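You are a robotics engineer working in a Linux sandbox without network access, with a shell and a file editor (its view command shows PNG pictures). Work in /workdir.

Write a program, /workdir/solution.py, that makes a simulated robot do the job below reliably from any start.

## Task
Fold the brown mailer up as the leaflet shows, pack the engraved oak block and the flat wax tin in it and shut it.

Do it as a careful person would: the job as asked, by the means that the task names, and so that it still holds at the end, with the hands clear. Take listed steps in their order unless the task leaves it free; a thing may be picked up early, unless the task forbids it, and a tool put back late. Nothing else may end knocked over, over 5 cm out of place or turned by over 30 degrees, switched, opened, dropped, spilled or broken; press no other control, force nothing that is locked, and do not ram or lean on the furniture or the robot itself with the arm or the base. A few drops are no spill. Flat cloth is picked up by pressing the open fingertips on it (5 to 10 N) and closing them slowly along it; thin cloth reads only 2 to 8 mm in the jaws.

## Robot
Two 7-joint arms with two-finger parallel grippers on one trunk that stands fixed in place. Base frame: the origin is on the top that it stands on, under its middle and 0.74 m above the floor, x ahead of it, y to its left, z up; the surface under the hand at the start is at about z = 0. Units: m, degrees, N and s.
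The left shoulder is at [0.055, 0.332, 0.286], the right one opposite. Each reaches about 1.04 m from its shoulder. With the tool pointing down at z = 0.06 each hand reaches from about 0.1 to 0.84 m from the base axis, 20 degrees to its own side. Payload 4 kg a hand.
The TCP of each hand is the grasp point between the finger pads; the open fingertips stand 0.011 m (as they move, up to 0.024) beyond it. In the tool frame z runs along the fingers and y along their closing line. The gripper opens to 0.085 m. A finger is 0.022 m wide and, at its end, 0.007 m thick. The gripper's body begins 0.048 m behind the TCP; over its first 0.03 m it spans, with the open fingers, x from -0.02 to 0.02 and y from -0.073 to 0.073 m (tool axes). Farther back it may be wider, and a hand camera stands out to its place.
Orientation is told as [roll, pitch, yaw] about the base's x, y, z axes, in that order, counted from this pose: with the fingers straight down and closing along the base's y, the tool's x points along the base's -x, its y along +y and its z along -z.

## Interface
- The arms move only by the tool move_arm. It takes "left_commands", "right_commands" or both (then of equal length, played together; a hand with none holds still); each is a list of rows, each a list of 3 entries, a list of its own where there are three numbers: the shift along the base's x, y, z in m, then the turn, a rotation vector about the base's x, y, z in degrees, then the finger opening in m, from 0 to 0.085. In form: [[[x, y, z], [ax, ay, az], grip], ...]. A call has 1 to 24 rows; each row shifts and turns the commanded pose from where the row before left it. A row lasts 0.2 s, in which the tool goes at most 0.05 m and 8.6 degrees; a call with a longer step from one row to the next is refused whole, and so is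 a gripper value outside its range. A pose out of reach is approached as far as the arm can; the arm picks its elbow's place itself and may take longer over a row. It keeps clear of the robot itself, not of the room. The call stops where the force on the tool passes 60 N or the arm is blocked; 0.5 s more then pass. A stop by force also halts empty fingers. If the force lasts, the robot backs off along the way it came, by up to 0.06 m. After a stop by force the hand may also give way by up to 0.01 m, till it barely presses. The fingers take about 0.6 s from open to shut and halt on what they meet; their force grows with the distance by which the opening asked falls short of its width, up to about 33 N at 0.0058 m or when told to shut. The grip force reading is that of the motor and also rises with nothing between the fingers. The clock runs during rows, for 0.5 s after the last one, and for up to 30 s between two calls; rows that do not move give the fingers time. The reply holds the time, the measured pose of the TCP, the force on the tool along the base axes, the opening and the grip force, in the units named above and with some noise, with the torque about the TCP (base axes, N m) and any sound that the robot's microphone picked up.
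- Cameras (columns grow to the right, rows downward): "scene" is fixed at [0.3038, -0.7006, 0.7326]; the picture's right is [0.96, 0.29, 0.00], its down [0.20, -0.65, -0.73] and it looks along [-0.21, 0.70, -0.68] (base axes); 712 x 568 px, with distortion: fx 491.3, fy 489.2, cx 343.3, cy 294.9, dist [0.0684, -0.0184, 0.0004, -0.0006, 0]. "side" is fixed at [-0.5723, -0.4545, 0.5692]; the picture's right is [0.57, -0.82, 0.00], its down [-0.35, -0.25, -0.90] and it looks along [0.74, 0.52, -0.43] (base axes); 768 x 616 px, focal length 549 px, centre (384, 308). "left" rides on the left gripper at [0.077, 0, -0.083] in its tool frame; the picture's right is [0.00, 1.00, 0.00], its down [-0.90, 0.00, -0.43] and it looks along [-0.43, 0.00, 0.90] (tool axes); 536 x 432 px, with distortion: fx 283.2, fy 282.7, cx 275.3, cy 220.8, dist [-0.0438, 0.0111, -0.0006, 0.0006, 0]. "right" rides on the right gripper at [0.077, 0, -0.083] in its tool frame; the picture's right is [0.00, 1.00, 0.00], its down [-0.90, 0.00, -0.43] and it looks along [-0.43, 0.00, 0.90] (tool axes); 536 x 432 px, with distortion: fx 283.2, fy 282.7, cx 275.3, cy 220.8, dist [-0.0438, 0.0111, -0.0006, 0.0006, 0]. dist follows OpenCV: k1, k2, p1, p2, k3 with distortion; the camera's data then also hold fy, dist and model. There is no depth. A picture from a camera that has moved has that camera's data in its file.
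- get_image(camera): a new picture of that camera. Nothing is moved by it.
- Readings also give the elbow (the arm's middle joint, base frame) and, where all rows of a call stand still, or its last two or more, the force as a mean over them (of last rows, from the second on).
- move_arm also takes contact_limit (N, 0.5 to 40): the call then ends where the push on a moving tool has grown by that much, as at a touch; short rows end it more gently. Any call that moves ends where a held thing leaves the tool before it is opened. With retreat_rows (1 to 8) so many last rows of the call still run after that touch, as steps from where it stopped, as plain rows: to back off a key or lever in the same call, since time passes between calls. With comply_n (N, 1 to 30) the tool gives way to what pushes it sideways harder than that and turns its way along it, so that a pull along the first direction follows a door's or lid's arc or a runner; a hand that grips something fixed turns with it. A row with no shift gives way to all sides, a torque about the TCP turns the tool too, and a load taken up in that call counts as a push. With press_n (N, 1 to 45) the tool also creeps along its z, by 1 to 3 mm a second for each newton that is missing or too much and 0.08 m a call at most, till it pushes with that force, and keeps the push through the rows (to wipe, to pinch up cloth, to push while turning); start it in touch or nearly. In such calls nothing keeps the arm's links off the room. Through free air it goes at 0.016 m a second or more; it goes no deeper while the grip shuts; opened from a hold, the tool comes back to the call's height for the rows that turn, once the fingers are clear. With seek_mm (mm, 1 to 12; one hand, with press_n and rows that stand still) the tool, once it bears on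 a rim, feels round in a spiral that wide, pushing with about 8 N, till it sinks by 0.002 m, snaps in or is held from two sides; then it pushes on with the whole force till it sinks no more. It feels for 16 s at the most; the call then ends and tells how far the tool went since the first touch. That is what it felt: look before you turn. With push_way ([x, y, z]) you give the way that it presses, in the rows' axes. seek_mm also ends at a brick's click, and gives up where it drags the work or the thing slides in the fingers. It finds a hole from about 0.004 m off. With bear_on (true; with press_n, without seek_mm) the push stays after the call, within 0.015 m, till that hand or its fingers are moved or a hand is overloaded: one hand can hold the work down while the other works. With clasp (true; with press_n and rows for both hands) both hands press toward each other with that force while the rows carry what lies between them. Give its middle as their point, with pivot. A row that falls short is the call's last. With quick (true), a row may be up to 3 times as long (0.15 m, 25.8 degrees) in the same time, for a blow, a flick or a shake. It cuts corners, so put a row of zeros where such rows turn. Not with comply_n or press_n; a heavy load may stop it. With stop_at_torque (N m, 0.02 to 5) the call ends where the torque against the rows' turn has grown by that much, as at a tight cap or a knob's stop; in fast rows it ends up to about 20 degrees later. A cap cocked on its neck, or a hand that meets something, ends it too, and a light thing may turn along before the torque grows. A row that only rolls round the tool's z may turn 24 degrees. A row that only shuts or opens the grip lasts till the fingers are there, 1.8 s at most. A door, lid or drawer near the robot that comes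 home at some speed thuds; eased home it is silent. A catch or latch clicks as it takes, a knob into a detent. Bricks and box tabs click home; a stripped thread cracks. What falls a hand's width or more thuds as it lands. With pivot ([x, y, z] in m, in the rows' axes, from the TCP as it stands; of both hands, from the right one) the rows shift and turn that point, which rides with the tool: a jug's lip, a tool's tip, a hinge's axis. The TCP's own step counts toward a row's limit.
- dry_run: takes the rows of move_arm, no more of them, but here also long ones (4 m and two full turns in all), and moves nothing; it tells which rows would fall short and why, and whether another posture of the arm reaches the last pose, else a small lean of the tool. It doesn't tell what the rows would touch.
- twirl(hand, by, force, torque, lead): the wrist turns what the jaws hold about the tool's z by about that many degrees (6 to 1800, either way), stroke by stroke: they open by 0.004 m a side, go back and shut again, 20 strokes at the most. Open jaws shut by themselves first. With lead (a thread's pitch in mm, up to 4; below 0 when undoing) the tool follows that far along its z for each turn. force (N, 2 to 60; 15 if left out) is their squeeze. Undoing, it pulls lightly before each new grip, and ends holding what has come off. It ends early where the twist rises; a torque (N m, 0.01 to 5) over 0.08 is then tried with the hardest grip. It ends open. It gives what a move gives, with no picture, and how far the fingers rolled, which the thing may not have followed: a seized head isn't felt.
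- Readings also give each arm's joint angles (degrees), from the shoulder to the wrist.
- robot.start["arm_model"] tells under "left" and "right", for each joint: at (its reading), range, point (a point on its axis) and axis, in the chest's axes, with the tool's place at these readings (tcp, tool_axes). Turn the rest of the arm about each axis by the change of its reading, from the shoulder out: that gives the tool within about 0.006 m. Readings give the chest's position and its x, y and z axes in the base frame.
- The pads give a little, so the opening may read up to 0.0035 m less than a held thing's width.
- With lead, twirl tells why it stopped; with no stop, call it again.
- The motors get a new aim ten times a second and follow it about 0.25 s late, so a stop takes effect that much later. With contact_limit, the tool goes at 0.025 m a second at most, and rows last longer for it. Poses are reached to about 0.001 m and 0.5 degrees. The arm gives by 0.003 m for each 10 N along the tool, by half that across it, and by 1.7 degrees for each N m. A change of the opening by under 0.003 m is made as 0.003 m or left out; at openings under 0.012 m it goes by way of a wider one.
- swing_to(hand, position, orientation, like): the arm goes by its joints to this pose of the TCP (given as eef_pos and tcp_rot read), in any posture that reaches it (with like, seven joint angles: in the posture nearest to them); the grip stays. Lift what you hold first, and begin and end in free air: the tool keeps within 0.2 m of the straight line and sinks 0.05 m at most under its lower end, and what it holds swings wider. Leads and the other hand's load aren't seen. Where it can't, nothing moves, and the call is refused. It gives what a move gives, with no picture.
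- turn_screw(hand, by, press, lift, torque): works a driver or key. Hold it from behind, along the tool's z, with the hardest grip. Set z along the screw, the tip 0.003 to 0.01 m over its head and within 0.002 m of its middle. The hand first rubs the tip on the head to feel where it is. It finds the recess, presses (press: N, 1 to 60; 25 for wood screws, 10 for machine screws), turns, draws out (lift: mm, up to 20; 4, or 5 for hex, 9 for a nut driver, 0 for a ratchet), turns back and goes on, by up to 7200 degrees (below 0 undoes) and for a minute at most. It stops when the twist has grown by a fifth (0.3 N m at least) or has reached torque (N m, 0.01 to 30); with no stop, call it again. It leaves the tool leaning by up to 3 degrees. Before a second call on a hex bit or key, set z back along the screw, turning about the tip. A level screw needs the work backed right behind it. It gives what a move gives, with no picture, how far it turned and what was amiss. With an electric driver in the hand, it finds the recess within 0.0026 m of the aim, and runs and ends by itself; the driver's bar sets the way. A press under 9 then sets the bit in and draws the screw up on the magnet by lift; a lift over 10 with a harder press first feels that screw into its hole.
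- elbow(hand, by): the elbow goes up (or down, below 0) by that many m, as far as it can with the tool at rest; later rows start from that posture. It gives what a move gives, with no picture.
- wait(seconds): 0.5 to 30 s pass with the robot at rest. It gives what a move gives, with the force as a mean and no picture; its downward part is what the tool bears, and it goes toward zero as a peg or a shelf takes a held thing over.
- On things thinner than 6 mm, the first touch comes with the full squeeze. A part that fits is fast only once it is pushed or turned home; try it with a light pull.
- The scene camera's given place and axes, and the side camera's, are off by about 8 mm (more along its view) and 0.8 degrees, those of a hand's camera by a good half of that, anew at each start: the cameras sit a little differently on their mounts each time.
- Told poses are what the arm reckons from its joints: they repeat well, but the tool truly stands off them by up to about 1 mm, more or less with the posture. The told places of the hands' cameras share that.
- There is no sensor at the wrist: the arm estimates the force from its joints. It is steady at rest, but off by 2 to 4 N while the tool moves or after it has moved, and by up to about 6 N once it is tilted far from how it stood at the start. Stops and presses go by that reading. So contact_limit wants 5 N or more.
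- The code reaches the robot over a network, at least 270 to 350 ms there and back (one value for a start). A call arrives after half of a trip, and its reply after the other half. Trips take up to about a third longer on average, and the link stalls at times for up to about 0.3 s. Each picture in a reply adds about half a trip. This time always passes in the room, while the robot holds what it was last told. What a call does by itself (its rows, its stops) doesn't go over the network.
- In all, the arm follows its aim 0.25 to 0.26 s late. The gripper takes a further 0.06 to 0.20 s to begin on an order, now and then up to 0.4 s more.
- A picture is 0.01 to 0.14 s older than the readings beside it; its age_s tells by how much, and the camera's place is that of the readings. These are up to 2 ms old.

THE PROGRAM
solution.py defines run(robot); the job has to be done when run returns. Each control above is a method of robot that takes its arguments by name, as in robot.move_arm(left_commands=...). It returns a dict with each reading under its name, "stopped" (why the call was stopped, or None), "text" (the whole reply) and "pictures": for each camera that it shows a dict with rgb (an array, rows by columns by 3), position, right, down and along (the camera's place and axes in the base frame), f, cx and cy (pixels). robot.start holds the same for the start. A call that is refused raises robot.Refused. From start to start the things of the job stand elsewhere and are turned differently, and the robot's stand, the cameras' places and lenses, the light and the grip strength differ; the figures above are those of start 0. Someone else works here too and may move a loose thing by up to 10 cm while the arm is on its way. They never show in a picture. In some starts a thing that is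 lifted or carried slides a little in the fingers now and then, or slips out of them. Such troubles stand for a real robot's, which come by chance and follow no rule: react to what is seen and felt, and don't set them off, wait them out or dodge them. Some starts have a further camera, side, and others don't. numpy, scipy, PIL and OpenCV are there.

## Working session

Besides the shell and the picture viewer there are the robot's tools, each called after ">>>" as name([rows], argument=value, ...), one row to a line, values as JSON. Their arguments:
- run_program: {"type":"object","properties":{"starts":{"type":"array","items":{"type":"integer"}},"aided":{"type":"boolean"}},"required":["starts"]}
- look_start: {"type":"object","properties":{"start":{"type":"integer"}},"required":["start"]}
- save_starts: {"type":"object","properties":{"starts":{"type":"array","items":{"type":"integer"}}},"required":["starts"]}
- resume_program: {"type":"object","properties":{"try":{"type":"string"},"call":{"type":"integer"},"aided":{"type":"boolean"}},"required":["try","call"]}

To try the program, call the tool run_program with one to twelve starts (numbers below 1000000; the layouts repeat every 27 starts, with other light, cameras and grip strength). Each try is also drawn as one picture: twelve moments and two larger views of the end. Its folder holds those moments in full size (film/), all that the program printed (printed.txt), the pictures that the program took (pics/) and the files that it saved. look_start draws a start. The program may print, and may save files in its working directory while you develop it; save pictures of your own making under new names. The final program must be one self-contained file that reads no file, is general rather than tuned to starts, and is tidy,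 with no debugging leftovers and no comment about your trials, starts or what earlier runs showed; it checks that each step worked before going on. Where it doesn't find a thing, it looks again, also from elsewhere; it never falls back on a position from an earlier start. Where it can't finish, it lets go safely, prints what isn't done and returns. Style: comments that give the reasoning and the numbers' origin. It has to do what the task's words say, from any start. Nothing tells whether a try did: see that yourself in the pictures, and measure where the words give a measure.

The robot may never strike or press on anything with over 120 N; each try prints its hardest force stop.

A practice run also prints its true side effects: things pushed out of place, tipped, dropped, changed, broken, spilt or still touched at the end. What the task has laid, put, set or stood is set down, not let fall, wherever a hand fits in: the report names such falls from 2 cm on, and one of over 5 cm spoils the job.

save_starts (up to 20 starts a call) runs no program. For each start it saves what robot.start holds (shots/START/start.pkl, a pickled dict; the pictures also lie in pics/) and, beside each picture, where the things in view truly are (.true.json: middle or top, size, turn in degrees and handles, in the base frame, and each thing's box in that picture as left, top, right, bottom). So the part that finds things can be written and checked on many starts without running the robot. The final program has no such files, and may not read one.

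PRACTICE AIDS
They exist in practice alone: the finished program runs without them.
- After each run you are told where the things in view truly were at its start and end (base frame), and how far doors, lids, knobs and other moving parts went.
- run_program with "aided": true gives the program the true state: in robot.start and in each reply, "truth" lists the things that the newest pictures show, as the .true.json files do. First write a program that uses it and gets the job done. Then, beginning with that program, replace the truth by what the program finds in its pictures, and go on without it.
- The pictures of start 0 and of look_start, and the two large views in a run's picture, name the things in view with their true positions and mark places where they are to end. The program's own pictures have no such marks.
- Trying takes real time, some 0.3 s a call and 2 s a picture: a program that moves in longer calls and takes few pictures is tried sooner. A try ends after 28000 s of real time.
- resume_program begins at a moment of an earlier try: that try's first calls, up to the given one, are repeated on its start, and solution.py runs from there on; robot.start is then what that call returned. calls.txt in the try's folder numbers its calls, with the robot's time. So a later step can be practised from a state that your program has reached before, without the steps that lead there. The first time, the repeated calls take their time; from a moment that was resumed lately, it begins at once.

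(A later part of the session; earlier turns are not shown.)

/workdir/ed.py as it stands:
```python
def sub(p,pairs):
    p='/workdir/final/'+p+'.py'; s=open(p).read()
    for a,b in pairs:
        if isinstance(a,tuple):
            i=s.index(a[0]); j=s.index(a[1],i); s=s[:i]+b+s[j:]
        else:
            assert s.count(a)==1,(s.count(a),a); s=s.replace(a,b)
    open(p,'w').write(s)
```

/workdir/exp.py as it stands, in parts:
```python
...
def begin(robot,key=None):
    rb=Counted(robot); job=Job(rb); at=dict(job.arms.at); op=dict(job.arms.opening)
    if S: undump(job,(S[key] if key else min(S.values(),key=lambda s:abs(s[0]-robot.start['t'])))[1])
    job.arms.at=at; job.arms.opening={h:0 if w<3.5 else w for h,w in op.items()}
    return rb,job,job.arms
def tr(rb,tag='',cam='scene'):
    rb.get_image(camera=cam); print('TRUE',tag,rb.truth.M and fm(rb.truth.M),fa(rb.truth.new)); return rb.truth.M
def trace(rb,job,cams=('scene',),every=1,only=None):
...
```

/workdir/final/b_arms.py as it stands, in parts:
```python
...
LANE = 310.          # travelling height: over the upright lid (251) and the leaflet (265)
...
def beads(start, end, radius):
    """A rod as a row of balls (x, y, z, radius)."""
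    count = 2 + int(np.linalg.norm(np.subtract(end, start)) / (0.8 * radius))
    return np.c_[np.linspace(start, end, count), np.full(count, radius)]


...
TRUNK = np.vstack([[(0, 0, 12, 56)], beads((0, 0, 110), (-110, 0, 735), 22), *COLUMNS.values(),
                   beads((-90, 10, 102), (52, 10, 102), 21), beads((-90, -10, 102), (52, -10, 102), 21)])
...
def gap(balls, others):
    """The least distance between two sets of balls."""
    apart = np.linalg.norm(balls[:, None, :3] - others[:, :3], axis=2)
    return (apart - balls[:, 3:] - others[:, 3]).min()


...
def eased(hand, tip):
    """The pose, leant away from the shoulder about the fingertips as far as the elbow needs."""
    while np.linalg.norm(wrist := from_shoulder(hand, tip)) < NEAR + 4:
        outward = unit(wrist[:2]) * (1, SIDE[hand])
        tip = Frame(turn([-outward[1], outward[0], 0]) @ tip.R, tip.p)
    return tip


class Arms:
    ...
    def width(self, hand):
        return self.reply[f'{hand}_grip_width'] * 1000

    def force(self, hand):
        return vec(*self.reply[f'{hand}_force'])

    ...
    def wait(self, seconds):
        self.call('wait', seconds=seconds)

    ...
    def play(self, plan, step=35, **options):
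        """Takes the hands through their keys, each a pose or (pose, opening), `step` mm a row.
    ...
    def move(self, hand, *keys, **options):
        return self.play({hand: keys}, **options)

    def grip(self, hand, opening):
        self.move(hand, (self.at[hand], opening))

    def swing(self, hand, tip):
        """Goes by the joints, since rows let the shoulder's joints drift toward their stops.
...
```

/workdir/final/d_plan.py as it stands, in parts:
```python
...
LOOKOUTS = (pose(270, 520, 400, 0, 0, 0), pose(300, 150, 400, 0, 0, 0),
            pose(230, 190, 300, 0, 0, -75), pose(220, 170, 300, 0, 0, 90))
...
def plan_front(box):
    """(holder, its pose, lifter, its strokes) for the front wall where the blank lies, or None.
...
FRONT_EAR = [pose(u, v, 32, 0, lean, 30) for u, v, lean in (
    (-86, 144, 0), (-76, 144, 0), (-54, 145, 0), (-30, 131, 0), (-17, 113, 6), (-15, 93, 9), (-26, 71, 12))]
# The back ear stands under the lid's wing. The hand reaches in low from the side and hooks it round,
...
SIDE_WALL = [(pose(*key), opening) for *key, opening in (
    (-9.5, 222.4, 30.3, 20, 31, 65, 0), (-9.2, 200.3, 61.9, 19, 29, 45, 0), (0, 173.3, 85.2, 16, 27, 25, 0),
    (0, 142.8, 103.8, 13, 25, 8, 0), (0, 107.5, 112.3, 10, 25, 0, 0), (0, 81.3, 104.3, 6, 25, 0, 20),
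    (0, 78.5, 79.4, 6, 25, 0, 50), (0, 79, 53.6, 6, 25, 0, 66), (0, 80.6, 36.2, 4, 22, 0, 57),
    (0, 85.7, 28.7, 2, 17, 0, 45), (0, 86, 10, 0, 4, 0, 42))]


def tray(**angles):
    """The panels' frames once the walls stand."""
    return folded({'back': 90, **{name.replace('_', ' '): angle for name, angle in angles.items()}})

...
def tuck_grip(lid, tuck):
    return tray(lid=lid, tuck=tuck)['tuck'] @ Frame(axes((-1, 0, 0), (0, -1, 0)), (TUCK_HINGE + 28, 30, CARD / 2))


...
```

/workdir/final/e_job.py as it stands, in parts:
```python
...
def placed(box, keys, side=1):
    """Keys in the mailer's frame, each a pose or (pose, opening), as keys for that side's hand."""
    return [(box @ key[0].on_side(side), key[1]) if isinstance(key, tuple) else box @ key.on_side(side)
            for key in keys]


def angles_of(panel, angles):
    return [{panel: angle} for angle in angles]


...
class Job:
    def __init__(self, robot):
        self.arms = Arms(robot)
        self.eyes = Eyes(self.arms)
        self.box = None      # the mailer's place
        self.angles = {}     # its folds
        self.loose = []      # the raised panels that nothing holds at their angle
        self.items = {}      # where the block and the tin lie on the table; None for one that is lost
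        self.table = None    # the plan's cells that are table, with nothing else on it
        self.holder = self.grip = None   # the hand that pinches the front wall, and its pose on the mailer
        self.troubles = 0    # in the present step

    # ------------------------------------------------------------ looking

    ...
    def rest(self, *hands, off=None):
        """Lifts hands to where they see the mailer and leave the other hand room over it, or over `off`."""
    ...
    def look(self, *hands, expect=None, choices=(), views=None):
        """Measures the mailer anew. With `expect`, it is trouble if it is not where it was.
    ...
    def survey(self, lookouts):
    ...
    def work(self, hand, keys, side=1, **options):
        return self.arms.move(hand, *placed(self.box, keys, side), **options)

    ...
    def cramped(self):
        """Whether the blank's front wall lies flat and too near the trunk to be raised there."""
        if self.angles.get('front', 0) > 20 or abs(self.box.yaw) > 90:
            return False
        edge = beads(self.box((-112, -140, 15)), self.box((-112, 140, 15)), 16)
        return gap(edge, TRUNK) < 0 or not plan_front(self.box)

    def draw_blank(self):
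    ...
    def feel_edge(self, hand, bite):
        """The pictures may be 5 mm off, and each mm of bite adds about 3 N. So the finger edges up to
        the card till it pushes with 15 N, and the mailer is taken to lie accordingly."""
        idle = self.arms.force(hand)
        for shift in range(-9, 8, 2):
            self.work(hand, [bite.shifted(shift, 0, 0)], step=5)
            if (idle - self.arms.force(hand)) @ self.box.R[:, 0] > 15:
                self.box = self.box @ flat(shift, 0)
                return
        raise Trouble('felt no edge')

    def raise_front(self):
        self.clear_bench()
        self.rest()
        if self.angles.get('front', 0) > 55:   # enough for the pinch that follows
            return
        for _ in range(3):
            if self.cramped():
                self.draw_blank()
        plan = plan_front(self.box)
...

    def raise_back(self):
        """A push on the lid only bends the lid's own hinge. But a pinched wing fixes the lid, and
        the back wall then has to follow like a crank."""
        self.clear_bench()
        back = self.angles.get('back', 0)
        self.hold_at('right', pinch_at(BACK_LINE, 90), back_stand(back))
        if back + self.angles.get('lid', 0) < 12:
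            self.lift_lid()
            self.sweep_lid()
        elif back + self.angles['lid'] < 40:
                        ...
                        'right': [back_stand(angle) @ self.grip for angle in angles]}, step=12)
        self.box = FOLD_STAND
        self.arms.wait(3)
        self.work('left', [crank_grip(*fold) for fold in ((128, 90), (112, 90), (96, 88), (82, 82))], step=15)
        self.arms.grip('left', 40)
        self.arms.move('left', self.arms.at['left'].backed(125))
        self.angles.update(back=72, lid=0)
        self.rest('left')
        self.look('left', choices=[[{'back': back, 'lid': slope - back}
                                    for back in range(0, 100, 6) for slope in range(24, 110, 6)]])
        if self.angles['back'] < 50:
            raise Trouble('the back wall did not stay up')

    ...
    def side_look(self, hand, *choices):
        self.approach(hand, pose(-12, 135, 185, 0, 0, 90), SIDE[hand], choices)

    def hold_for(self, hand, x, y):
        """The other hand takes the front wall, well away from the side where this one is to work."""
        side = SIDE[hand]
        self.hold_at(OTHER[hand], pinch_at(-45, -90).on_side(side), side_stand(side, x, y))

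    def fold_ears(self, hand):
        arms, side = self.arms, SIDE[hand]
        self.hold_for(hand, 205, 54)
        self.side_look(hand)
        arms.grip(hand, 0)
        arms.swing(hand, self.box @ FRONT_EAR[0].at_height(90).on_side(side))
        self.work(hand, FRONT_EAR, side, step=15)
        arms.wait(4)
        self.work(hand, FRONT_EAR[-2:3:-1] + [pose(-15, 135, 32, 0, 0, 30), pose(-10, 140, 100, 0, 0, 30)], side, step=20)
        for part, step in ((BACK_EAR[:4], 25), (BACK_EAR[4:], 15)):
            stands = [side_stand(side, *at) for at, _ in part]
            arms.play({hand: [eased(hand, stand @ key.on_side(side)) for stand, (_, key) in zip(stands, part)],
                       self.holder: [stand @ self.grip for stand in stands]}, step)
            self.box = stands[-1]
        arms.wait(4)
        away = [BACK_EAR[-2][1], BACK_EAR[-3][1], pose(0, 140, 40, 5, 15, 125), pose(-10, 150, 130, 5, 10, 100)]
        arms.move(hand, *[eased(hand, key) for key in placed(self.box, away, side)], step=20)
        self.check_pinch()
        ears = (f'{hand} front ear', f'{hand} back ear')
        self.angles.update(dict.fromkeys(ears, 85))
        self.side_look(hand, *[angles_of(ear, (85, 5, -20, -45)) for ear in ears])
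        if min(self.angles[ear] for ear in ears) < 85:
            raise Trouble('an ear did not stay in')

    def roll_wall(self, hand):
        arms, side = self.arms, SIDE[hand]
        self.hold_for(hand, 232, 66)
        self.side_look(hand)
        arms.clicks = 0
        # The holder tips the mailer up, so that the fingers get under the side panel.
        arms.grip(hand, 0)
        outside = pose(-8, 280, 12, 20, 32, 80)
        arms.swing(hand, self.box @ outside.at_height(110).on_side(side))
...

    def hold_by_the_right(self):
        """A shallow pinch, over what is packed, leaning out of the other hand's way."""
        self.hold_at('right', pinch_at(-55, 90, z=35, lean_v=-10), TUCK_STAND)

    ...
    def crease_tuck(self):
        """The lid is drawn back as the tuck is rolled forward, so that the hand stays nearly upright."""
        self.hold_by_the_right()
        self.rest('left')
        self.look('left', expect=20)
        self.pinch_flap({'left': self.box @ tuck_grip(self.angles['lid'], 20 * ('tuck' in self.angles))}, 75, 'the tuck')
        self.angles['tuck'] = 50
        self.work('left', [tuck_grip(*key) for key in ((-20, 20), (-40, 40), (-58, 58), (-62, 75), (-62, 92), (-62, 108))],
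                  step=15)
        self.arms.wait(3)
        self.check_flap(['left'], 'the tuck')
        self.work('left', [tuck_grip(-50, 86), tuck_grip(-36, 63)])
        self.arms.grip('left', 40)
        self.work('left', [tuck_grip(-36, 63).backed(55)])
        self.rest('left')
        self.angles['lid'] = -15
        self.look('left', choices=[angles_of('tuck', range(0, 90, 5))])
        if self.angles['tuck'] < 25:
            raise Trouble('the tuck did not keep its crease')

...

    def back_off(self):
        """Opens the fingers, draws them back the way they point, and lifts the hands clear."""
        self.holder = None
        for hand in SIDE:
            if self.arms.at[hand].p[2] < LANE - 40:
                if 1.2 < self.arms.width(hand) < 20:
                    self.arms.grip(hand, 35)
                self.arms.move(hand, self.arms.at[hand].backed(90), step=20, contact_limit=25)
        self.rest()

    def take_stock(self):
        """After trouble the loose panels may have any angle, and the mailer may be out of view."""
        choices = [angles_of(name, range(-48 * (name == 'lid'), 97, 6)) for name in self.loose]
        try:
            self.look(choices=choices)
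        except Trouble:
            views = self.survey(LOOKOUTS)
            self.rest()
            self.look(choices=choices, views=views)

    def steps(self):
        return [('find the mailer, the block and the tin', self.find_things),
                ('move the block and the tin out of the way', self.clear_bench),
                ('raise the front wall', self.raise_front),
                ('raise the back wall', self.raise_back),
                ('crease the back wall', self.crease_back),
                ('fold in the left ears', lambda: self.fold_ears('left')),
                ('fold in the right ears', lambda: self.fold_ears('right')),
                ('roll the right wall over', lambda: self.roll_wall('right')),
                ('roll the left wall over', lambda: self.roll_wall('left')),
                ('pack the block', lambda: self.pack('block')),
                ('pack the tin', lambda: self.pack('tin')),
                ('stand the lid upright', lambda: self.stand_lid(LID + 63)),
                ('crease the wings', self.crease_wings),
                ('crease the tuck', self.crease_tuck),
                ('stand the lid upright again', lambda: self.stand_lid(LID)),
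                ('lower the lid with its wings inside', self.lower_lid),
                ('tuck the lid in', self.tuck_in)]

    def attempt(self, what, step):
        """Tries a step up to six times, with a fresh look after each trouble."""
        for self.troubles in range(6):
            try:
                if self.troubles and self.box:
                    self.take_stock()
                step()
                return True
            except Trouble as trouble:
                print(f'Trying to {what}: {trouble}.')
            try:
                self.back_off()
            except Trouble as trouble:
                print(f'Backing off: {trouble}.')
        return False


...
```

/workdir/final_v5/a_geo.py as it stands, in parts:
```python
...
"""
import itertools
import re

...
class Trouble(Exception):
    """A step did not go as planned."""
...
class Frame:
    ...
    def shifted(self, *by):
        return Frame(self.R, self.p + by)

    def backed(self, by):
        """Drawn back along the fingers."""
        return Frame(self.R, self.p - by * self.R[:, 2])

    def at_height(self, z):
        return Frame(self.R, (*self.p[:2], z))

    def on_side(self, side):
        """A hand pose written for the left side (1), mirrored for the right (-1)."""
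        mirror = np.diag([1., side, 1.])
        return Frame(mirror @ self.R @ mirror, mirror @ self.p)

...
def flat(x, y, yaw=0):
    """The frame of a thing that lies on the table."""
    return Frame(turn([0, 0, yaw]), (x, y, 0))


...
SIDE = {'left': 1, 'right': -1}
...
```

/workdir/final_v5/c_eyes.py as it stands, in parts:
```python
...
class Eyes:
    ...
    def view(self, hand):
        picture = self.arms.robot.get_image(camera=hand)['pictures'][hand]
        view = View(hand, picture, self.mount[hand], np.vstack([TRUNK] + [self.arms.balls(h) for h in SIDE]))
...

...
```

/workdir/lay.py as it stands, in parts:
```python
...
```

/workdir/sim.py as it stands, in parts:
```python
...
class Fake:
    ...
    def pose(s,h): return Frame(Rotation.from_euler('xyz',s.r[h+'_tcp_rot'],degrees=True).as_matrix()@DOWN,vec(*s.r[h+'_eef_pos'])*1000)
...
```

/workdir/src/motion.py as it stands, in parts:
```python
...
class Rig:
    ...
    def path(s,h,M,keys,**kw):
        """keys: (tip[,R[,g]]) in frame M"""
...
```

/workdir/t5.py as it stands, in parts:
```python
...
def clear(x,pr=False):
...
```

```bash
cd /workdir && cut -c1-200 runs/081_start9/log.txt; cut -c1-200 runs/082_start15/log.txt
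```

```text
1 c16 l[-62  44   5] F[-3 -1  1] g3 r[  0 -91  17] F[ 0  1 -4] g30 (231.6,68.2,0.0) back=83 lbe=83 rbe=89 rfe=90 ri=89 ro=89 rt=70
2 c19 l[-62  44   5] F[-3  0  2] g3 r[  0 -95  17] F[-1  1 -1] g24 (231.6,68.4,0.0) back=83 lbe=83 rbe=89 rfe=90 ri=96 ro=89 rt=70
3 c22 l[-62  44   5] F[-3 -1  3] g3 r[  1 -98  17] F[ 1  1 -2] g19 (231.4,68.2,0.0) back=83 lbe=83 rbe=90 rfe=90 ri=102 ro=89 rt=70
4 c25 l[-62  43   5] F[-3 -1  2] g3 r[  2 -98  24] F[-1  0 -3] g16 (231.4,67.8,-1.0) back=83 lbe=83 rbe=90 rfe=90 ri=106 ro=90 rt=68
5 c28 l[-62  44   5] F[-3 -1  1] g3 r[   1 -100   24] F[ 0  3 -2] g9 (231.4,68.2,0.0) back=83 lbe=83 rbe=90 rfe=90 ri=112 ro=90 rt=68
6 c31 l[-62  44   5] F[-3  0  1] g3 r[   1 -100    6] F[-1 -2 21] g9 (231.4,68.4,0.0) back=83 lbe=83 rbe=90 rfe=90 ri=108 ro=90 rt=72
7 c34 l[-61  44   6] F[-3 -2  2] g3 r[   1 -100    6] F[ 1  1 -1] g9 (231.2,67.6,0.0) back=83 lbe=83 rbe=90 rfe=90 ri=108 ro=90 rt=73
8 c37 l[-62  44   5] F[-2  0  2] g3 r[   0 -101   24] F[ 0  0 -4] g17 (232.2,69.0,0.0) back=83 lbe=83 rbe=90 rfe=90 ri=108 ro=90 rt=72
9 c40 l[-62  44   5] F[-2 -1  3] g3 r[   0 -100   24] F[ 0  0 -3] g9 (232.2,68.2,0.0) back=83 lbe=83 rbe=90 rfe=90 ri=109 ro=90 rt=72
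10 c43 l[-62  44   5] F[-1 -2  2] g3 r[   1 -100    6] F[-2 -3 22] g9 (232.2,68.4,0.0) back=83 lbe=83 rbe=90 rfe=90 ri=105 ro=90 rt=76
11 c46 l[-62  43   5] F[-4 -1  4] g3 r[   3 -100    6] F[0 1 0] g9 (231.2,67.6,-1.0) back=84 lbe=83 rbe=90 rfe=90 ri=104 ro=90 rt=76
12 c49 l[-62  44   5] F[-3  1  3] g3 r[   0 -101   25] F[ 0  0 -2] g17 (231.8,69.0,0.0) back=84 lbe=83 rbe=90 rfe=90 ri=104 ro=90 rt=75
13 c52 l[-61  44   5] F[-3 -4  3] g3 r[   0 -100   25] F[ 0  1 -2] g10 (231.8,68.0,0.0) back=84 lbe=83 rbe=90 rfe=90 ri=105 ro=90 rt=75
14 c55 l[-62  44   5] F[-2 -3  2] g3 r[   2 -100    6] F[-2 -2 23] g9 (231.8,68.4,0.0) back=84 lbe=83 rbe=90 rfe=90 ri=101 ro=90 rt=79
15 c58 l[-62  44   6] F[-4 -4  5] g3 r[   1 -100    7] F[-2  4 -1] g9 (231.4,67.6,0.0) back=84 lbe=83 rbe=90 rfe=90 ri=100 ro=90 rt=80
16 c61 l[-62  44   5] F[-2 -3  4] g3 r[   0 -101   24] F[ 0 -1 -3] g17 (231.8,69.0,0.0) back=84 lbe=83 rbe=90 rfe=90 ri=101 ro=90 rt=78
17 c64 l[-62  44   5] F[ 0 -2  1] g3 r[   0 -100   24] F[ 0  3 -2] g10 (232.2,68.0,0.0) back=84 lbe=83 rbe=90 rfe=90 ri=102 ro=90 rt=78
   call 65 move_arm: None ['heard: click, click']
18 c67 l[-62  44   5] F[ 0 -2  1] g3 r[   1 -100    6] F[-3 -4 20] g9 (232.2,68.2,0.0) back=87 lbe=83 rbe=90 rfe=90 ri=100 ro=90 rt=80
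19 c70 l[-62  44   6] F[-1 -3  2] g3 r[   1 -100    7] F[ 0  1 -2] g9 (231.4,67.6,0.0) back=87 lbe=83 rbe=90 rfe=90 ri=100 ro=90 rt=80
20 c73 l[-62  44   5] F[-2 -1  2] g3 r[   0 -102    7] F[ 0 -1 -3] g40 (231.8,69.0,0.0) back=88 lbe=83 rbe=90 rfe=90 ri=100 ro=90 rt=79
21 c76 l[-62  43   5] F[-2 -3  2] g3 r[   0 -103   91] F[ 0 -1 -2] g40 (231.8,69.0,0.0) back=88 lbe=83 rbe=90 rfe=90 ri=100 ro=90 rt=79
22 c79 l[-62  43   5] F[-2 -2  1] g3 r[   0 -100  130] F[ 0 -1 -2] g40 (231.8,69.0,0.0) back=88 lbe=83 rbe=90 rfe=90 ri=100 ro=90 rt=79
1 c16 l[-62  42   5] F[ 2 -1  0] g3 r[  0 -91  16] F[-1  3  2] g31 (231.6,66.2,0.0) back=85 lbe=85 rbe=90 rfe=90 ri=63 ro=89 rt=95
2 c19 l[-61  42   5] F[ 0 -2  3] g3 r[  0 -92  16] F[-1  3  0] g26 (231.8,65.0,0.0) back=86 lbe=85 rbe=90 rfe=90 ri=68 ro=89 rt=95
3 c22 l[-62  43   5] F[1 1 3] g3 r[  0 -99  18] F[1 1 1] g14 (231.8,66.6,0.0) back=85 lbe=85 rbe=90 rfe=90 ri=108 ro=90 rt=70
4 c25 l[-62  42   6] F[0 1 1] g3 r[   0 -100   24] F[2 2 2] g18 (231.8,66.4,0.0) back=85 lbe=85 rbe=90 rfe=90 ri=108 ro=90 rt=70
5 c28 l[-62  42   6] F[2 0 0] g3 r[   0 -100   25] F[1 4 4] g9 (232.2,66.2,0.0) back=85 lbe=85 rbe=90 rfe=90 ri=110 ro=90 rt=70
   call 29 move_arm: stopped in row 12 (right hand): the force on the tool changed by as much as was asked; the commanded pose now  []
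6 c31 l[-62  42   6] F[ 2 -3  0] g3 r[   0 -100   25] F[0 3 3] g9 (232.2,66.2,0.0) back=85 lbe=85 rbe=90 rfe=90 ri=109 ro=90 rt=71
   call 32 force {'left': array([ 1.9, -0.4,  1.2]), 'right': array([-4.2, -3.4, 49. ])}
7 c34 l[-62  42   6] F[2 0 1] g3 r[   0 -100   25] F[-4 -3 49] g9 (232.2,66.4,0.0) back=85 lbe=85 rbe=90 rfe=90 ri=107 ro=90 rt=73
8 c37 l[-62  42   6] F[ 1 -2  0] g3 r[   0 -101   24] F[ 2  2 -2] g17 (232.2,66.0,0.0) back=85 lbe=85 rbe=90 rfe=90 ri=103 ro=90 rt=76
9 c40 l[-62  42   6] F[ 2 -2  0] g3 r[   0 -100   24] F[ 1  2 -1] g10 (232.2,66.0,0.0) back=85 lbe=85 rbe=90 rfe=90 ri=104 ro=90 rt=76
   call 41 move_arm: stopped in row 12 (right hand): the force on the tool changed by as much as was asked; the commanded pose now  []
10 c43 l[-62  42   6] F[0 0 1] g3 r[   0 -100   24] F[ 1  2 -1] g9 (232.2,66.0,0.0) back=85 lbe=85 rbe=90 rfe=90 ri=103 ro=90 rt=77
   call 44 force {'left': array([-0.4,  0.4,  1.6]), 'right': array([-3.5, -4. , 42.6])}
11 c46 l[-62  42   6] F[0 0 2] g3 r[   0 -100   24] F[-4 -4 43] g9 (232.2,66.0,0.0) back=85 lbe=85 rbe=90 rfe=90 ri=101 ro=90 rt=79
   call 47 move_arm: None ['heard: click, click']
12 c49 l[-62  42   6] F[0 0 1] g3 r[  -1 -100   24] F[ 0 -1  0] g17 (232.2,65.8,0.0) back=88 lbe=85 rbe=90 rfe=90 ri=100 ro=90 rt=80
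13 c52 l[-62  42   6] F[ 0 -2  2] g3 r[  -1 -100   24] F[0 1 1] g9 (232.2,65.2,0.0) back=88 lbe=85 rbe=90 rfe=90 ri=100 ro=90 rt=80
   call 53 move_arm: stopped in row 11 (right hand): the force on the tool changed by as much as was asked; the commanded pose now  []
14 c55 l[-62  42   6] F[ 0 -2  1] g3 r[  -1 -100   24] F[0 0 1] g9 (232.2,65.8,0.0) back=88 lbe=85 rbe=90 rfe=90 ri=100 ro=90 rt=80
   call 56 force {'left': array([ 0.1, -1.4, -0.6]), 'right': array([-5.3, -5.8, 41.1])}
15 c58 l[-62  42   6] F[ 0 -1 -1] g3 r[  -1 -100   24] F[-5 -6 41] g9 (232.2,65.8,0.0) back=88 lbe=85 rbe=90 rfe=90 ri=100 ro=90 rt=81
16 c61 l[-62  42   6] F[ 2 -3  2] g3 r[  -1 -100   23] F[0 0 1] g40 (232.2,65.6,0.0) back=88 lbe=85 rbe=90 rfe=90 ri=98 ro=90 rt=81
17 c64 l[-62  42   6] F[ 2 -3  2] g3 r[   0 -102   91] F[ 0  2 -1] g40 (232.2,65.8,0.0) back=88 lbe=85 rbe=90 rfe=90 ri=98 ro=90 rt=81
18 c67 l[-62  42   6] F[ 2 -3  2] g3 r[  0 -99 131] F[1 1 0] g40 (232.2,65.8,0.0) back=88 lbe=85 rbe=90 rfe=90 ri=98 ro=90 rt=81
```

```bash
cd /workdir && cat > x1.py <<'E'
def run(robot):
    rb,job,a=begin(robot); job.box=flat(232,66,0)
    job.hold_for=lambda *x:None; job.side_look=lambda h,*c:job.look(h)
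    w=job.work; on=[0]
    def w2(h,keys,*x,**k):
        if keys[0] is SIDE_WALL[1]:
            w(h,keys,*x,**k); tr(rb,'rolled','left'); trace(rb,job,('left','scene'),only=('right','back'))
            w(h,[(pose(10, 106 - o / 2, 16, 0, 0, 0), o) for o in (30, 24)],-1)
            w(h,[(pose(30, 97, 28, -28, 0, 0), 18),(pose(30, 100, 28, -28, 0, 0), 9)],-1)
            for z in (24,20,16,12,9,6,3):
                w(h,[pose(30, 100, z, -28, 0, 0)],-1,step=2)
                if a.force(h)[2]>40: break
            a.wait(2); tr(rb,'end','left')
            raise Trouble('end')
        return w(h,keys,*x,**k)
    job.work=w2
    try: job.roll_wall('right')
    except Trouble as e: print(e)
E
python3 exp.py x1.py 077_start9:7 077_start15:7
```

```text
(no output)
```

>>> resume_program(try="077_start9", call=319, aided=true)

```text
start 9: the program ran to its end; ended at 928 s after 47 calls; force stops 0; side effects: sample mailer front is still touched; sample mailer right side is still touched; sample mailer right roll is still touched; sample mailer right inner is still touched; picture: runs/083_start9/film.png
truly, at the start (base frame, m): brown mailer middle [0.169, 0.159, 0.002], turned -77.0 degrees; engraved oak block middle [0.145, 0.552, 0.01], turned 86.0 degrees; brown mailer inside top [0.173, 0.16, 0.003], turned -77.0 degrees; flat wax tin middle [0.121, -0.228, 0.01], turned 85.0 degrees; brown mailer right lid wing middle [0.38, 0.087, 0.002], turned to 0.0 degrees (shut 90.0, open 0.0); brown mailer right back ear middle [0.289, 0.056, 0.002], turned to 0.0 degrees (shut 90.0, open 0.0); brown mailer lid middle [0.353, 0.201, 0.002], turned to -0.0 degrees (shut 90.0, open 0.0); brown mailer back wall middle [0.262, 0.181, 0.002], turned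 to -0.0 degrees (shut 90.0, open 0.0); brown mailer right outer wall middle [0.2, 0.026, 0.002], turned to 0.0 degrees (shut 90.0, open 0.0); brown mailer right wall top middle [0.208, -0.01, 0.002], turned to 0.0 degrees (shut 90.0, open 0.0); brown mailer tuck flap middle [0.44, 0.221, 0.002], turned to -0.0 degrees (shut 90.0, open 0.0); brown mailer right inner wall middle [0.216, -0.046, 0.002], turned to 0.0 degrees (shut 90.0, open 0.0); mailer leaflet middle [0.441, -0.226, 0.133], turned -96.0 degrees; brown mailer left lid wing middle [0.327, 0.316, 0.002], turned to 0.0 degrees (shut 90.0, open 0.0); brown mailer right front ear middle [0.106, 0.014, 0.002], turned to -0.0 degrees (shut 90.0, open 0.0); brown mailer left back ear middle [0.232, 0.304, 0.002], turned to 0.0 degrees (shut 90.0, open 0.0)
truly, at the end (base frame, m): brown mailer middle [0.231, 0.068, 0.002], turned -90.0 degrees; engraved oak block middle [0.145, 0.552, 0.01], turned 86.0 degrees; brown mailer inside top [0.235, 0.068, 0.003], turned -90.0 degrees; flat wax tin middle [0.275, 0.484, 0.01], turned 79.0 degrees; brown mailer right back ear middle [0.266, -0.032, 0.035], turned to 89.5 degrees (shut 90.0, open 0.0); brown mailer right outer wall middle [0.231, -0.036, 0.035], turned to 89.7 degrees (shut 90.0, open 0.0); brown mailer right inner wall middle [0.231, -0.029, 0.036], turned to 94.8 degrees (shut 90.0, open 0.0); brown mailer right wall top middle [0.231, -0.032, 0.069], turned to 85.6 degrees (shut 90.0, open 0.0); brown mailer front wall middle [0.17, 0.068, 0.035], turned to 89.7 degrees (shut 90.0, open 0.0); brown mailer right front ear middle [0.197, -0.032, 0.034], turned to 89.6 degrees (shut 90.0, open 0.0); brown mailer left front ear middle [0.198, 0.171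, 0.034], turned to 84.2 degrees (shut 90.0, open 0.0); brown mailer back wall middle [0.294, 0.068, 0.035], turned to 87.8 degrees (shut 90.0, open 0.0); brown mailer left back ear middle [0.267, 0.171, 0.035], turned to 83.4 degrees (shut 90.0, open 0.0); brown mailer left outer wall middle [0.232, 0.205, 0.002], turned to 0.7 degrees (shut 90.0, open 0.0); brown mailer right lid wing middle [0.336, -0.05, 0.113], turned to -0.0 degrees (shut 90.0, open 0.0); brown mailer left wall top middle [0.232, 0.242, 0.003], turned to 0.0 degrees (shut 90.0, open 0.0)
truly, parts that move: brown mailer right lid wing turns from 90 (shut) to 0 (open) degrees: 0 at the start, 0 to 0 on the way, -0 at the end; brown mailer right back ear turns from 90 (shut) to 0 (open) degrees: 0 at the start, 0 to 90 on the way, 89.5 at the end; brown mailer lid turns from 90 (shut) to 0 (open) degrees: -0 at the start, -41.2 to -0 on the way, -41.1 at the end; brown mailer back wall turns from 90 (shut) to 0 (open) degrees: -0 at the start, -0 to 87.8 on the way, 87.8 at the end; brown mailer right outer wall turns from 90 (shut) to 0 (open) degrees: 0 at the start, 0 to 90.4 on the way, 89.7 at the end; brown mailer right wall top turns from 90 (shut) to 0 (open) degrees: 0 at the start, 0 to 85.6 on the way, 85.6 at the end; brown mailer tuck flap turns from 90 (shut) to 0 (open) degrees: -0 at the start, -0 to -0 on the way, -0 at the end; brown mailer right inner wall turns from 90 (shut) to 0 (open) degrees: 0 at the start, 0 to 120 on the way, 94.8 at the end
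TRUE rolled (231.6,68.4,0.0) ri=87 ro=88 rfe=89 rt=65 rbe=89 front=90 lfe=84 back=83 lbe=83
TRUE end (231.4,68.0,0.0) rbe=90 ro=90 ri=95 rt=86 front=90 rfe=90 lfe=84 back=88 lbe=83
end
```

```bash
cd /workdir && cut -c1-200 runs/083_start9/log.txt
```

```text
1 c12 l[-62  43   7] F[ 1 -2  4] g3 r[  8 -90  15] F[-3  1 -4] g31 (233.4,67.2,0.0) back=83 lbe=83 rbe=89 rfe=90 ri=102 ro=89 rt=59
2 c15 l[-62  43   7] F[ 0 -2  5] g3 r[  8 -93  15] F[-2  2 -7] g24 (233.4,67.0,0.0) back=83 lbe=83 rbe=89 rfe=90 ri=108 ro=89 rt=59
3 c18 l[-62  44   6] F[-2  0  3] g3 r[ 30 -98  29] F[ 2  1 -1] g18 (231.8,68.8,0.0) back=83 lbe=83 rbe=90 rfe=90 ri=116 ro=90 rt=56
4 c21 l[-61  44   5] F[-1 -1  2] g3 r[  30 -100   28] F[ 0  3 -2] g10 (231.6,67.6,0.0) back=83 lbe=83 rbe=90 rfe=90 ri=120 ro=90 rt=60
5 c24 l[-61  44   5] F[-1  0  1] g3 r[  30 -100   25] F[-2  3  2] g9 (231.8,68.0,0.0) back=83 lbe=83 rbe=90 rfe=90 ri=119 ro=90 rt=61
   call 25 move_arm: stopped in row 2 (right hand): the held thing left the tool; the commanded pose is now the measured one []
6 c28 l[-61  45   5] F[-2  1  2] g3 r[  31 -100   20] F[ 0  1 -1] g9 (231.4,67.6,0.0) back=83 lbe=83 rbe=90 rfe=90 ri=119 ro=90 rt=61
7 c30 l[-61  45   5] F[-2  1  2] g3 r[  31 -100   20] F[ 0  1 -1] g9 (231.4,67.6,0.0) back=83 lbe=83 rbe=90 rfe=90 ri=119 ro=90 rt=61
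8 c33 l[-61  44   5] F[-2  2  1] g3 r[  30 -100   17] F[ 0 -1  2] g9 (231.4,67.8,0.0) back=83 lbe=83 rbe=90 rfe=90 ri=119 ro=90 rt=61
9 c36 l[-61  44   5] F[-2  2  2] g3 r[  30 -100   14] F[ 2 -1  8] g9 (231.4,67.8,0.0) back=83 lbe=83 rbe=90 rfe=90 ri=118 ro=90 rt=62
10 c39 l[-61  44   5] F[-2  2  2] g3 r[  30 -100   13] F[ 0 -1 13] g9 (231.4,67.8,0.0) back=83 lbe=83 rbe=90 rfe=90 ri=114 ro=90 rt=65
11 c42 l[-61  44   5] F[-2  2  2] g3 r[  30 -100   12] F[ 0 -1 19] g9 (231.4,67.8,0.0) back=83 lbe=83 rbe=90 rfe=90 ri=108 ro=90 rt=72
   call 43 move_arm: None ['heard: click, click']
12 c45 l[-61  44   5] F[-3  2  2] g3 r[  29 -100   11] F[ 0 -2 24] g10 (231.4,67.8,0.0) back=88 lbe=83 rbe=90 rfe=90 ri=96 ro=90 rt=85
```

```bash
cd /workdir && grep -h -A1 "feel" runs/076*/log.txt runs/077*/log.txt runs/078*/log.txt 2>/dev/null | cut -c1-260 | head -40; ls runs | tail -22 | tr '\n' ' '
```

```text
  feel [[-5.0, -1.0], [-8.0, -2.0], [-11.0, -2.0], [-13.0, -3.0], [-15.0, -3.0]] holder [ 3.2  2.4 31.8] (3.6,0.5,0.1)
   call 69 force {'left': array([12.3, -6. ,  1.8]), 'right': array([-4.6, -0.6, 31.8])}
--
  feel [[-4.0, -0.0], [-6.0, -0.0], [-7.0, 0.0], [-10.0, 0.0], [-13.0, 0.0], [-16.0, 1.0]] holder [-0.1  2.5 26.8] (2.4,-1.1,0.2)
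 look  0s [front=75|front=0] c101 t290 (185.7,135.0,16.5) front=75 | err(0.9,-1.1,-0.5) true 
--
  feel [[-2.0, -1.0], [-3.0, -2.0], [-1.0, -3.0], [-2.0, -4.0], [-5.0, -6.0], [-8.0, -6.0], [-8.0, -4.0], [-10.0, -5.0], [-11.0, -6.0]] holder [ 0.1  3.2 19.5] (-1.6,-1.2,-0.2)
!! trouble at call 56 
--
  feel [[-2.0, -1.0], [-1.0, -1.0], [-1.0, 0.0], [-3.0, -0.0], [-7.0, -1.0], [-8.0, -2.0], [-9.0, -0.0], [-10.0, -1.0], [-12.0, -2.0]] holder [ 2.1  2.3 21. ] (-1.6,-1.0,-0.0)
!! trouble at call 87 
--
  feel [[-3.0, -2.0], [-2.0, -2.0], [-3.0, -2.0], [-5.0, -3.0], [-8.0, -4.0], [-9.0, -5.0], [-8.0, -5.0], [-10.0, -5.0], [-10.0, -3.0]] holder [ 1.4  1.7 18.8] (-1.3,-1.0,0.2)
!! trouble at call 118 
--
  feel [[-3.0, -1.0], [-2.0, 0.0], [-2.0, -0.0], [-5.0, -1.0], [-8.0, -2.0], [-8.0, -2.0], [-10.0, -3.0], [-11.0, -2.0], [-13.0, -4.0]] holder [ 1.   1.7 17.9] (-1.2,-0.7,0.1)
!! trouble at call 149 
--
  feel [[-3.0, -1.0], [-5.0, -1.0], [-6.0, -0.0], [-7.0, -2.0], [-9.0, -3.0], [-11.0, -3.0], [-11.0, -4.0], [-11.0, -4.0], [-12.0, -3.0]] holder [-0.1  1.7 18.7] (-1.4,-1.4,0.2)
!! trouble at call 180 
--
  feel [[-2.0, -0.0], [-3.0, 1.0], [-2.0, -1.0], [-5.0, -2.0], [-7.0, -2.0], [-8.0, -3.0], [-9.0, -4.0], [-10.0, -4.0], [-9.0, -6.0]] holder [ 3.   1.  17.3] (-1.2,-1.6,0.3)
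!! trouble at call 211 
--
  feel [[-1.0, -0.0], [-3.0, 0.0], [-6.0, -0.0], [-10.0, -2.0], [-11.0, -2.0], [-9.0, -0.0], [-12.0, -2.0], [-13.0, -1.0], [-16.0, -2.0]] holder [ 5.7 -2.5 20.7] (8.7,1.3,-0.2)
 look  1s [front=75|front=75] c71 t189 (201.6,-85.7,-167.4) front=75 | err(-0.1,0.8,-0.4) true front=75
--
  feel [[-1.0, 1.0], [-2.0, -2.0], [-4.0, -2.0], [-8.0, -3.0], [-10.0, -4.0], [-11.0, -4.0], [-12.0, -4.0], [-12.0, -5.0], [-14.0, -4.0]] holder [ 5.5 -2.5 21.8] (0.7,1.3,-0.1)
!! trouble at call 72 
--
  feel [[-1.0, 0.0], [-3.0, -0.0], [-5.0, -1.0], [-9.0, -2.0], [-9.0, -2.0], [-9.0, -2.0], [-11.0, -1.0], [-10.0, -1.0], [-12.0, -0.0]] holder [ 4.5 -1.5 19. ] (1.1,0.9,0.3)
!! trouble at call 104 
--
  feel [[-1.0, -2.0], [-2.0, -2.0], [-5.0, -3.0], [-8.0, -4.0], [-9.0, -3.0], [-10.0, -3.0], [-11.0, -4.0], [-12.0, -4.0], [-13.0, -4.0]] holder [ 4.3 -3.9 18.8] (1.1,1.1,-0.3)
!! trouble at call 136 
--
  feel [[-2.0, 1.0], [-2.0, 1.0], [-6.0, -1.0], [-9.0, -2.0], [-9.0, -2.0], [-7.0, -2.0], [-11.0, -2.0], [-12.0, -2.0], [-11.0, -2.0]] holder [ 3.1 -2.3 19.9] (1.1,1.0,0.3)
!! trouble at call 168 
--
  feel [[-2.0, 2.0], [-1.0, -0.0], [-0.0, -0.0], [-2.0, 0.0], [-5.0, 0.0], [-8.0, 1.0], [-10.0, 1.0], [-13.0, 1.0], [-15.0, 1.0]] holder [ 0.4  0.1 30.3] (6.1,0.7,-0.1)
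075_start1 075_start3 075_start4 075_start6 075_start7 075_start8 076_start10 076_start3 076_start4 076_start5 077_start10 077_start12 077_start14 077_start15 077_start3 077_start9 078_start9 079_start9 080_start15 081_start9 082_start15 083_start9 
```

```bash
cd /workdir && cat > /tmp/p1.py <<'E'
import sys; sys.path.insert(0,'/workdir')
from ed import sub
sub('d_plan',[
("""    (-86, 144, 0), (-76, 144, 0),""","""    (-102, 140, 0), (-76, 144, 0),"""),
("""    (0, 85.7, 28.7, 2, 17, 0, 45), (0, 86, 10, 0, 4, 0, 42))]
""","""    (0, 85.7, 28.7, 2, 17, 0, 45), (0, 86, 10, 0, 4, 0, 42))]
# A panel that has sprung open again stands like a roof. Open fingers take it in and join that path.
SPRUNG_WALL = [(pose(*key, 33, 0), 85) for key in ((-20, 118, 130, 18), (-20, 118, 50, 18), (-15, 66, 52, 6))]
# What the three creases keep of each stage of the roll; the last is the seated wall.
ROLL_STAGES = ((0, 0, 0), (20, 5, 5), (49, 5, 5), (49, 25, 10), (49, 45, 35), (49, 40, 68), (90, 82, 98))
"""),
])
sub('e_job',[
("""        self.troubles = 0    # in the present step
""","""        self.troubles = 0    # in the present step
        self.doubts = []     # the angles that its trouble may have left panels at, as choices for `look`
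"""),
("""        edge = beads(self.box((-112, -140, 15)), self.box((-112, 140, 15)), 16)
        return gap(edge, TRUNK) < 0 or not plan_front(self.box)
""","""        # The way of its cut edge, and that of each ear's end till the wall leans in.
        corners = self.box([(-25, -148, 40), (-112, -145, 15), (-112, 145, 15), (-25, 148, 40)])
        swept = np.vstack([beads(start, end, 16) for start, end in zip(corners, corners[1:])])
        return gap(swept, TRUNK) < 0 or not plan_front(self.box)
"""),
(('''        """The pictures may be 5 mm off, and each mm''','''    def raise_front'''),
'''        """The pictures may be 5 mm off. So the finger edges up to the card till it pushes with 7 N,
        which is 2 mm short of a good bite, and the mailer is taken to lie accordingly."""
        idle = self.arms.force(hand)
        for shift in range(-9, 4, 2):
            self.work(hand, [bite.shifted(shift, 0, 0)], step=5)
            if (idle - self.arms.force(hand)) @ self.box.R[:, 0] > 7:
                break
        self.box = self.box @ flat(shift + 2, 0)

'''),
("""        self.look('left', choices=[[{'back': back, 'lid': slope - back}
                                    for back in range(0, 100, 6) for slope in range(24, 110, 6)]])
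""","""        self.look_at_back()
"""),
("""        self.look('left', choices=[[{'back': back, 'lid': slope - back}
                                    for back in range(40, 96, 4) for slope in range(24, 100, 6)]])
        if self.angles['back'] < 65 or self.angles['lid'] > -12:
""","""        self.look_at_back()
        if self.angles['back'] < 65 or self.angles['lid'] > -10:
"""),
("""    def raise_back(self):
""","""    def look_at_back(self):
        \"\"\"The back wall, the lid and the tuck, which the sweep may have creased a little.\"\"\"
        self.look('left', choices=[[{'back': back, 'lid': slope - back, 'tuck': tuck} for tuck in (0, 15)
                                    for back in (0, 15, 30, *range(40, 96, 4)) for slope in range(24, 104, 6)]])

    def raise_back(self):
"""),
("""tuck_grip(self.angles['lid'], 20 * ('tuck' in self.angles))}, 75, 'the tuck')""","""tuck_grip(self.angles['lid'], min(20, self.angles['tuck']))}, 75, 'the tuck')"""),
("""        arms.swing(hand, self.box @ FRONT_EAR[0].at_height(90).on_side(side))
        self.work(hand, FRONT_EAR, side, step=15)
""","""        start = eased(hand, self.box @ FRONT_EAR[0].on_side(side))
        arms.swing(hand, start.at_height(90))
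        if not arms.move(hand, start, contact_limit=12):
            raise Trouble('the fingers met something on their way behind the front ear')
        self.work(hand, FRONT_EAR[1:], side, step=15)
"""),
(("""    def roll_wall(self, hand):""","""    def hold_by_the_right"""),
'''    def lift_side(self, hand):
        """The holder tips the mailer up, so that the fingers get under the side panel."""
        arms, side = self.arms, SIDE[hand]
        arms.grip(hand, 0)
        outside = pose(-8, 280, 12, 20, 32, 80)
        arms.swing(hand, self.box @ outside.at_height(110).on_side(side))
        self.work(hand, [outside], side)
        held = arms.at[self.holder]
        arms.move(self.holder, held.shifted(6, 0, 38), step=10)
        self.work(hand, [outside.shifted(0, -10, -3), outside.shifted(0, -37, -3)], side, step=10)
        arms.play({self.holder: [held], hand: placed(self.box, SIDE_WALL[:1], side)}, step=10)
        self.work(hand, SIDE_WALL[1:6], side, step=13)

    def seat_wall(self, hand):
        """The tabs need a push of about 25 N. While the pads hold the wall lightly, the leaning hand
        gives it with the edge of its palm, which meets the wall's top with the fingertips 15 mm up."""
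        arms, side = self.arms, SIDE[hand]
        arms.clicks = 0
        for shift in (0, 2, -2):
            astride = pose(30, 100 + shift, 28, -28, 0, 0)
            self.work(hand, [(astride.shifted(0, -3, 0), 18)], side)
            self.work(hand, [(astride, 9)], side)
            self.work(hand, [astride.at_height(1)], side, step=2)
            arms.wait(2)
            if arms.clicks:
                break
        self.work(hand, [astride], side)
        arms.grip(hand, 40)
        self.work(hand, [pose(10, 101, 90, -10, 0, 0), pose(0, 98, 130, 0, 0, 0)], side)

    def roll_wall(self, hand):
        side, creases = SIDE[hand], [f'{hand} {name}' for name in ('outer', 'top', 'inner')]
        stages = [dict(zip(creases, angles)) for angles in ROLL_STAGES]
        self.doubts = [stages]
        self.hold_for(hand, 232, 66)
        self.side_look(hand)
        stage = ROLL_STAGES.index(tuple(self.angles.get(name, 0) for name in creases))
        if stage < 4:
            self.lift_side(hand)
        else:
            self.arms.swing(hand, self.box @ SPRUNG_WALL[0][0].on_side(side))
            self.work(hand, SPRUNG_WALL[1:], side, step=13)
        self.angles.update(stages[-2])
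        # The fingers begin up to 0.6 s after the arm, so each key gets a call of its own.
        for key in SIDE_WALL[6 + (stage >= 4):]:
            self.work(hand, [key], side, step=8)
        # The outer pad stays on the outer wall while the inner one draws the inner wall to it.
        self.work(hand, [(pose(0, 106 - opening / 2, 16, 0, 0, 0), opening) for opening in (30, 24)], side)
        self.seat_wall(hand)
        if not self.arms.clicks and stage < 6:
            raise Trouble('its tabs did not click home')
        self.angles.update({**stages[-1], f'{hand} front ear': 90, f'{hand} back ear': 90, 'front': 90, 'back': 88})
        self.loose = ['lid']

'''),
(("""    def back_off(self):""","""    def steps(self):"""),
'''    def back_off(self):
        """Opens the fingers, draws them back the way they point, and lifts the hands clear.

        One hand may be in the other's way, so each has two goes."""
        self.holder = None
        for hand in SIDE:
            if self.arms.at[hand].p[2] < LANE - 40:
                with contextlib.suppress(Trouble):
                    if 1.2 < self.arms.width(hand) < 20:
                        self.arms.grip(hand, 35)
                    self.arms.move(hand, self.arms.at[hand].backed(90), step=20, contact_limit=25)
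        for hand in (*SIDE, *SIDE):
            with contextlib.suppress(Trouble):
                self.rest(hand)

    def take_stock(self):
        """After trouble the loose panels may have any angle, and the mailer may be out of view."""
        choices = self.doubts + [angles_of(name, range(-48 * (name == 'lid'), 97, 6)) for name in self.loose]
        try:
            self.look(choices=choices)
        except Trouble:
            views = self.survey(LOOKOUTS)
            self.rest()
            self.look(choices=choices, views=views)

'''),
("""        for self.troubles in range(6):
""","""        self.doubts = []
        for self.troubles in range(6):
"""),
("""            try:
                self.back_off()
            except Trouble as trouble:
                print(f'Backing off: {trouble}.')
""","""            self.back_off()
"""),
])
sub('a_geo',[("import itertools\n","import contextlib\nimport itertools\n")])
E
python3 /tmp/p1.py && sed -n 40,80p sim.py && python3 sim.py 2>&1 | tail -40 | cut -c1-220
```

```text
    if jit: M=flat(*(M.p[:2]+rng.uniform(-40,40,2)),M.yaw+rng.uniform(-10,10))
    if 'mailer leaflet' in th: rb.leaf=at(th['mailer leaflet'])
    log=[]; truth={'block':at(th['engraved oak block']),'tin':at(th['flat wax tin'])}
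    def find():
        job.box=M; job.items=dict(truth)
        X,Y=np.meshgrid(*(PLAN_CORNER[i]+CELL*np.arange(PLAN_SIZE[i]) for i in(0,1)),indexing='ij')
        if abs(M.yaw)<90:
            job.table=(X>-60)&(X<480)&((Y<400)&(Y>-780) if M.p[1]<0 else (Y<720)&(Y>-440))
            if rb.leaf: q=rb.leaf.inverse()(np.stack([X,Y,X*0],-1)); job.table&=~((abs(q[...,0])<210)&(q[...,1]>-96))
            else: job.table&=~((X>330)&(Y<-30))
        else: job.table=(X>-50)&(X<300+(Y+430)*.07)&((Y<500)&(Y>-700) if M.p[1]<0 else (Y<780)&(Y>-430))
        job.table&=(np.hypot(X,Y)>60)&(np.hypot(X-60,abs(Y)-330)>60); job.rest()
    job.find_things=find; job.eyes.view=lambda h:None; job.eyes.follow_mailer=lambda v,p,a,l:(p,a)
    job.eyes.find_item=lambda name,v,m:job.items[name] or truth[name]
    def choose(v,ch,b=None):
        for o in ch:
            if len(o)==23: job.angles.update(lid=54)
            if len(o)>100 and 'tuck' in o[0]: job.angles.update({'lid':44 if rb.step.startswith('lower') and job.box.p[0]<216 else 90 if rb.step.startswith('tuck') else 0,'tuck':90 if rb.step.startswith('tuck') else 50})
    job.choose=choose; job.feel_edge=lambda *a:None
    tr=job.transfer
    def transfer(name,goals,leans,into):
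        rb.w=ITEM_WIDTH[name]; t=time.time(); r=tr(name,goals,leans,into); rb.w=3; log.append(f"{name}>{'box' if into and r else r and np.round(r.p[:2])}"); return r
    job.transfer=transfer
    for nm in('draw_blank','pinch'):
        def w(*a,f=getattr(job,nm),nm=nm):
            if nm!='pinch' or job.holder!=a[0]: log.append('cage' if not a else f'p{a[0][0]}{a[1].p[1]:.0f}')
            return f(*a)
        setattr(job,nm,w)
    t=time.time()
    for what,step in job.steps():
        rb.step=what[:22]
        try: step()
        except Trouble as e: log.append(f'!!{what}: {e}'); break
    print(n,fm(M),' '.join(log),round(rb.t),f'cpu{time.time()-t:.0f}',flush=True)
    return rb.bad
if __name__=='__main__':
    from multiprocessing import Pool
    S=list(map(int,sys.argv[1:])) or range(27); allb={}
    with Pool(2) as p:
        for n,b in zip(S,p.map(sim,S)):
            for k,v in b.items(): allb.setdefault(k,[]).append((v[0],n,v[1]))
0 (201.3,154.9,-9.0) tin>[272. 484.] cage pr25 !!crease the back wall: the back wall was not folded all the way 270 cpu2
4 (210.4,180.0,156.0) block>[244. 540.] pr0 pr25 pr25 !!crease the back wall: the back wall was not folded all the way 299 cpu2
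1 (136.4,45.9,3.0) block>[272. 484.] tin>[188. 568.] cage pr25 !!crease the back wall: the back wall was not folded all the way 302 cpu2
5 (173.4,-80.4,178.0) block>[ 216. -552.] tin>[ 104. -580.] pr25 !!crease the back wall: the back wall was not folded all the way 273 cpu2
6 (115.9,157.1,0.0) tin>[160. 568.] cage pr25 !!crease the back wall: the back wall was not folded all the way 272 cpu2
2 (187.8,133.3,7.0) tin>[272. 484.] pr25 !!crease the back wall: the back wall was not folded all the way 237 cpu4
7 (126.4,-115.1,3.0) block>[  20. -580.] cage pr25 !!crease the back wall: the back wall was not folded all the way 283 cpu2
3 (196.0,-142.0,-161.0) block>[ 216. -552.] tin>[  20. -580.] pr25 !!crease the back wall: the back wall was not folded all the way 274 cpu2
8 (200.6,117.0,-27.0) block>[244. 512.] tin>[160. 568.] cage pr25 !!crease the back wall: the back wall was not folded all the way 302 cpu2
12 (194.6,127.0,-23.0) block>[272. 484.] tin>[160. 568.] cage pr25 !!crease the back wall: the back wall was not folded all the way 302 cpu2
9 (169.0,159.2,13.0) tin>[272. 484.] cage pr25 !!crease the back wall: the back wall was not folded all the way 272 cpu2
13 (171.0,139.4,-167.0) block>[160. 568.] pr25 !!crease the back wall: the back wall was not folded all the way 249 cpu2
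10 (204.5,-94.0,153.0) block>[ 188. -552.] tin>[  20. -580.] pr25 !!crease the back wall: the back wall was not folded all the way 279 cpu3
14 (142.3,146.2,163.0) block>[272. 484.] pr25 pr25 pr25 !!crease the back wall: the back wall was not folded all the way 292 cpu2
11 (144.7,-118.9,-15.0) block>[ 216. -552.] cage pr25 !!crease the back wall: the back wall was not folded all the way 282 cpu2
15 (207.2,-83.4,-168.0) tin>[  20. -580.] pr25 !!crease the back wall: the back wall was not folded all the way 249 cpu2
16 (153.2,132.1,14.0) cage pr25 !!crease the back wall: the back wall was not folded all the way 231 cpu2
20 (110.2,161.0,-1.0) tin>[132. 596.] cage pr25 !!crease the back wall: the back wall was not folded all the way 274 cpu2
17 (172.8,111.4,8.0) block>[272. 484.] tin>[160. 568.] pr25 !!crease the back wall: the back wall was not folded all the way 268 cpu4
21 (120.0,-135.0,177.0) block>[ 216. -552.] tin>[ 104. -580.] pl0 pr25 pr25 !!crease the back wall: the back wall was not folded all the way 321 cpu3
22 (141.0,120.2,-174.0) block>[160. 568.] pr25 !!crease the back wall: the back wall was not folded all the way 249 cpu2
23 (159.6,144.4,-162.0) block>[160. 568.] pr25 !!crease the back wall: the back wall was not folded all the way 245 cpu2
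18 (213.2,86.2,-8.0) block>[272. 484.] tin>[160. 568.] pr25 !!crease the back wall: the back wall was not folded all the way 277 cpu5
24 (176.0,87.2,-13.0) block>[272. 484.] tin>[160. 568.] cage pr25 !!crease the back wall: the back wall was not folded all the way 307 cpu2
25 (146.5,160.1,-1.0) tin>[272. 568.] cage pr25 !!crease the back wall: the back wall was not folded all the way 275 cpu2
19 (200.1,126.4,25.0) block>[244. 512.] tin>[132. 596.] pr25 !!crease the back wall: the back wall was not folded all the way 266 cpu4
26 (191.0,86.0,-16.0) tin>[104. 596.] cage pr25 !!crease the back wall: the back wall was not folded all the way 277 cpu2
('crease the back wall', 'l', 'wall') (0, 0, array([259., 214.,  36.])) 27
('find the mailer, the b', 'l', 'wall') (-70, 12, array([515., 558., 310.])) 5
('raise the front wall', 'r', 'leaf') (-5, 6, array([366.,  36.,  -1.])) 1
('find the mailer, the b', 'r', 'wall') (-7, 18, array([452., -85., 310.])) 1
('move the block and the', 'l', 'other') (-8, 24, array([310., 327., 330.])) 1
('move the block and the', 'r', 'other') (-1, 24, array([219., 238., 310.])) 1
```

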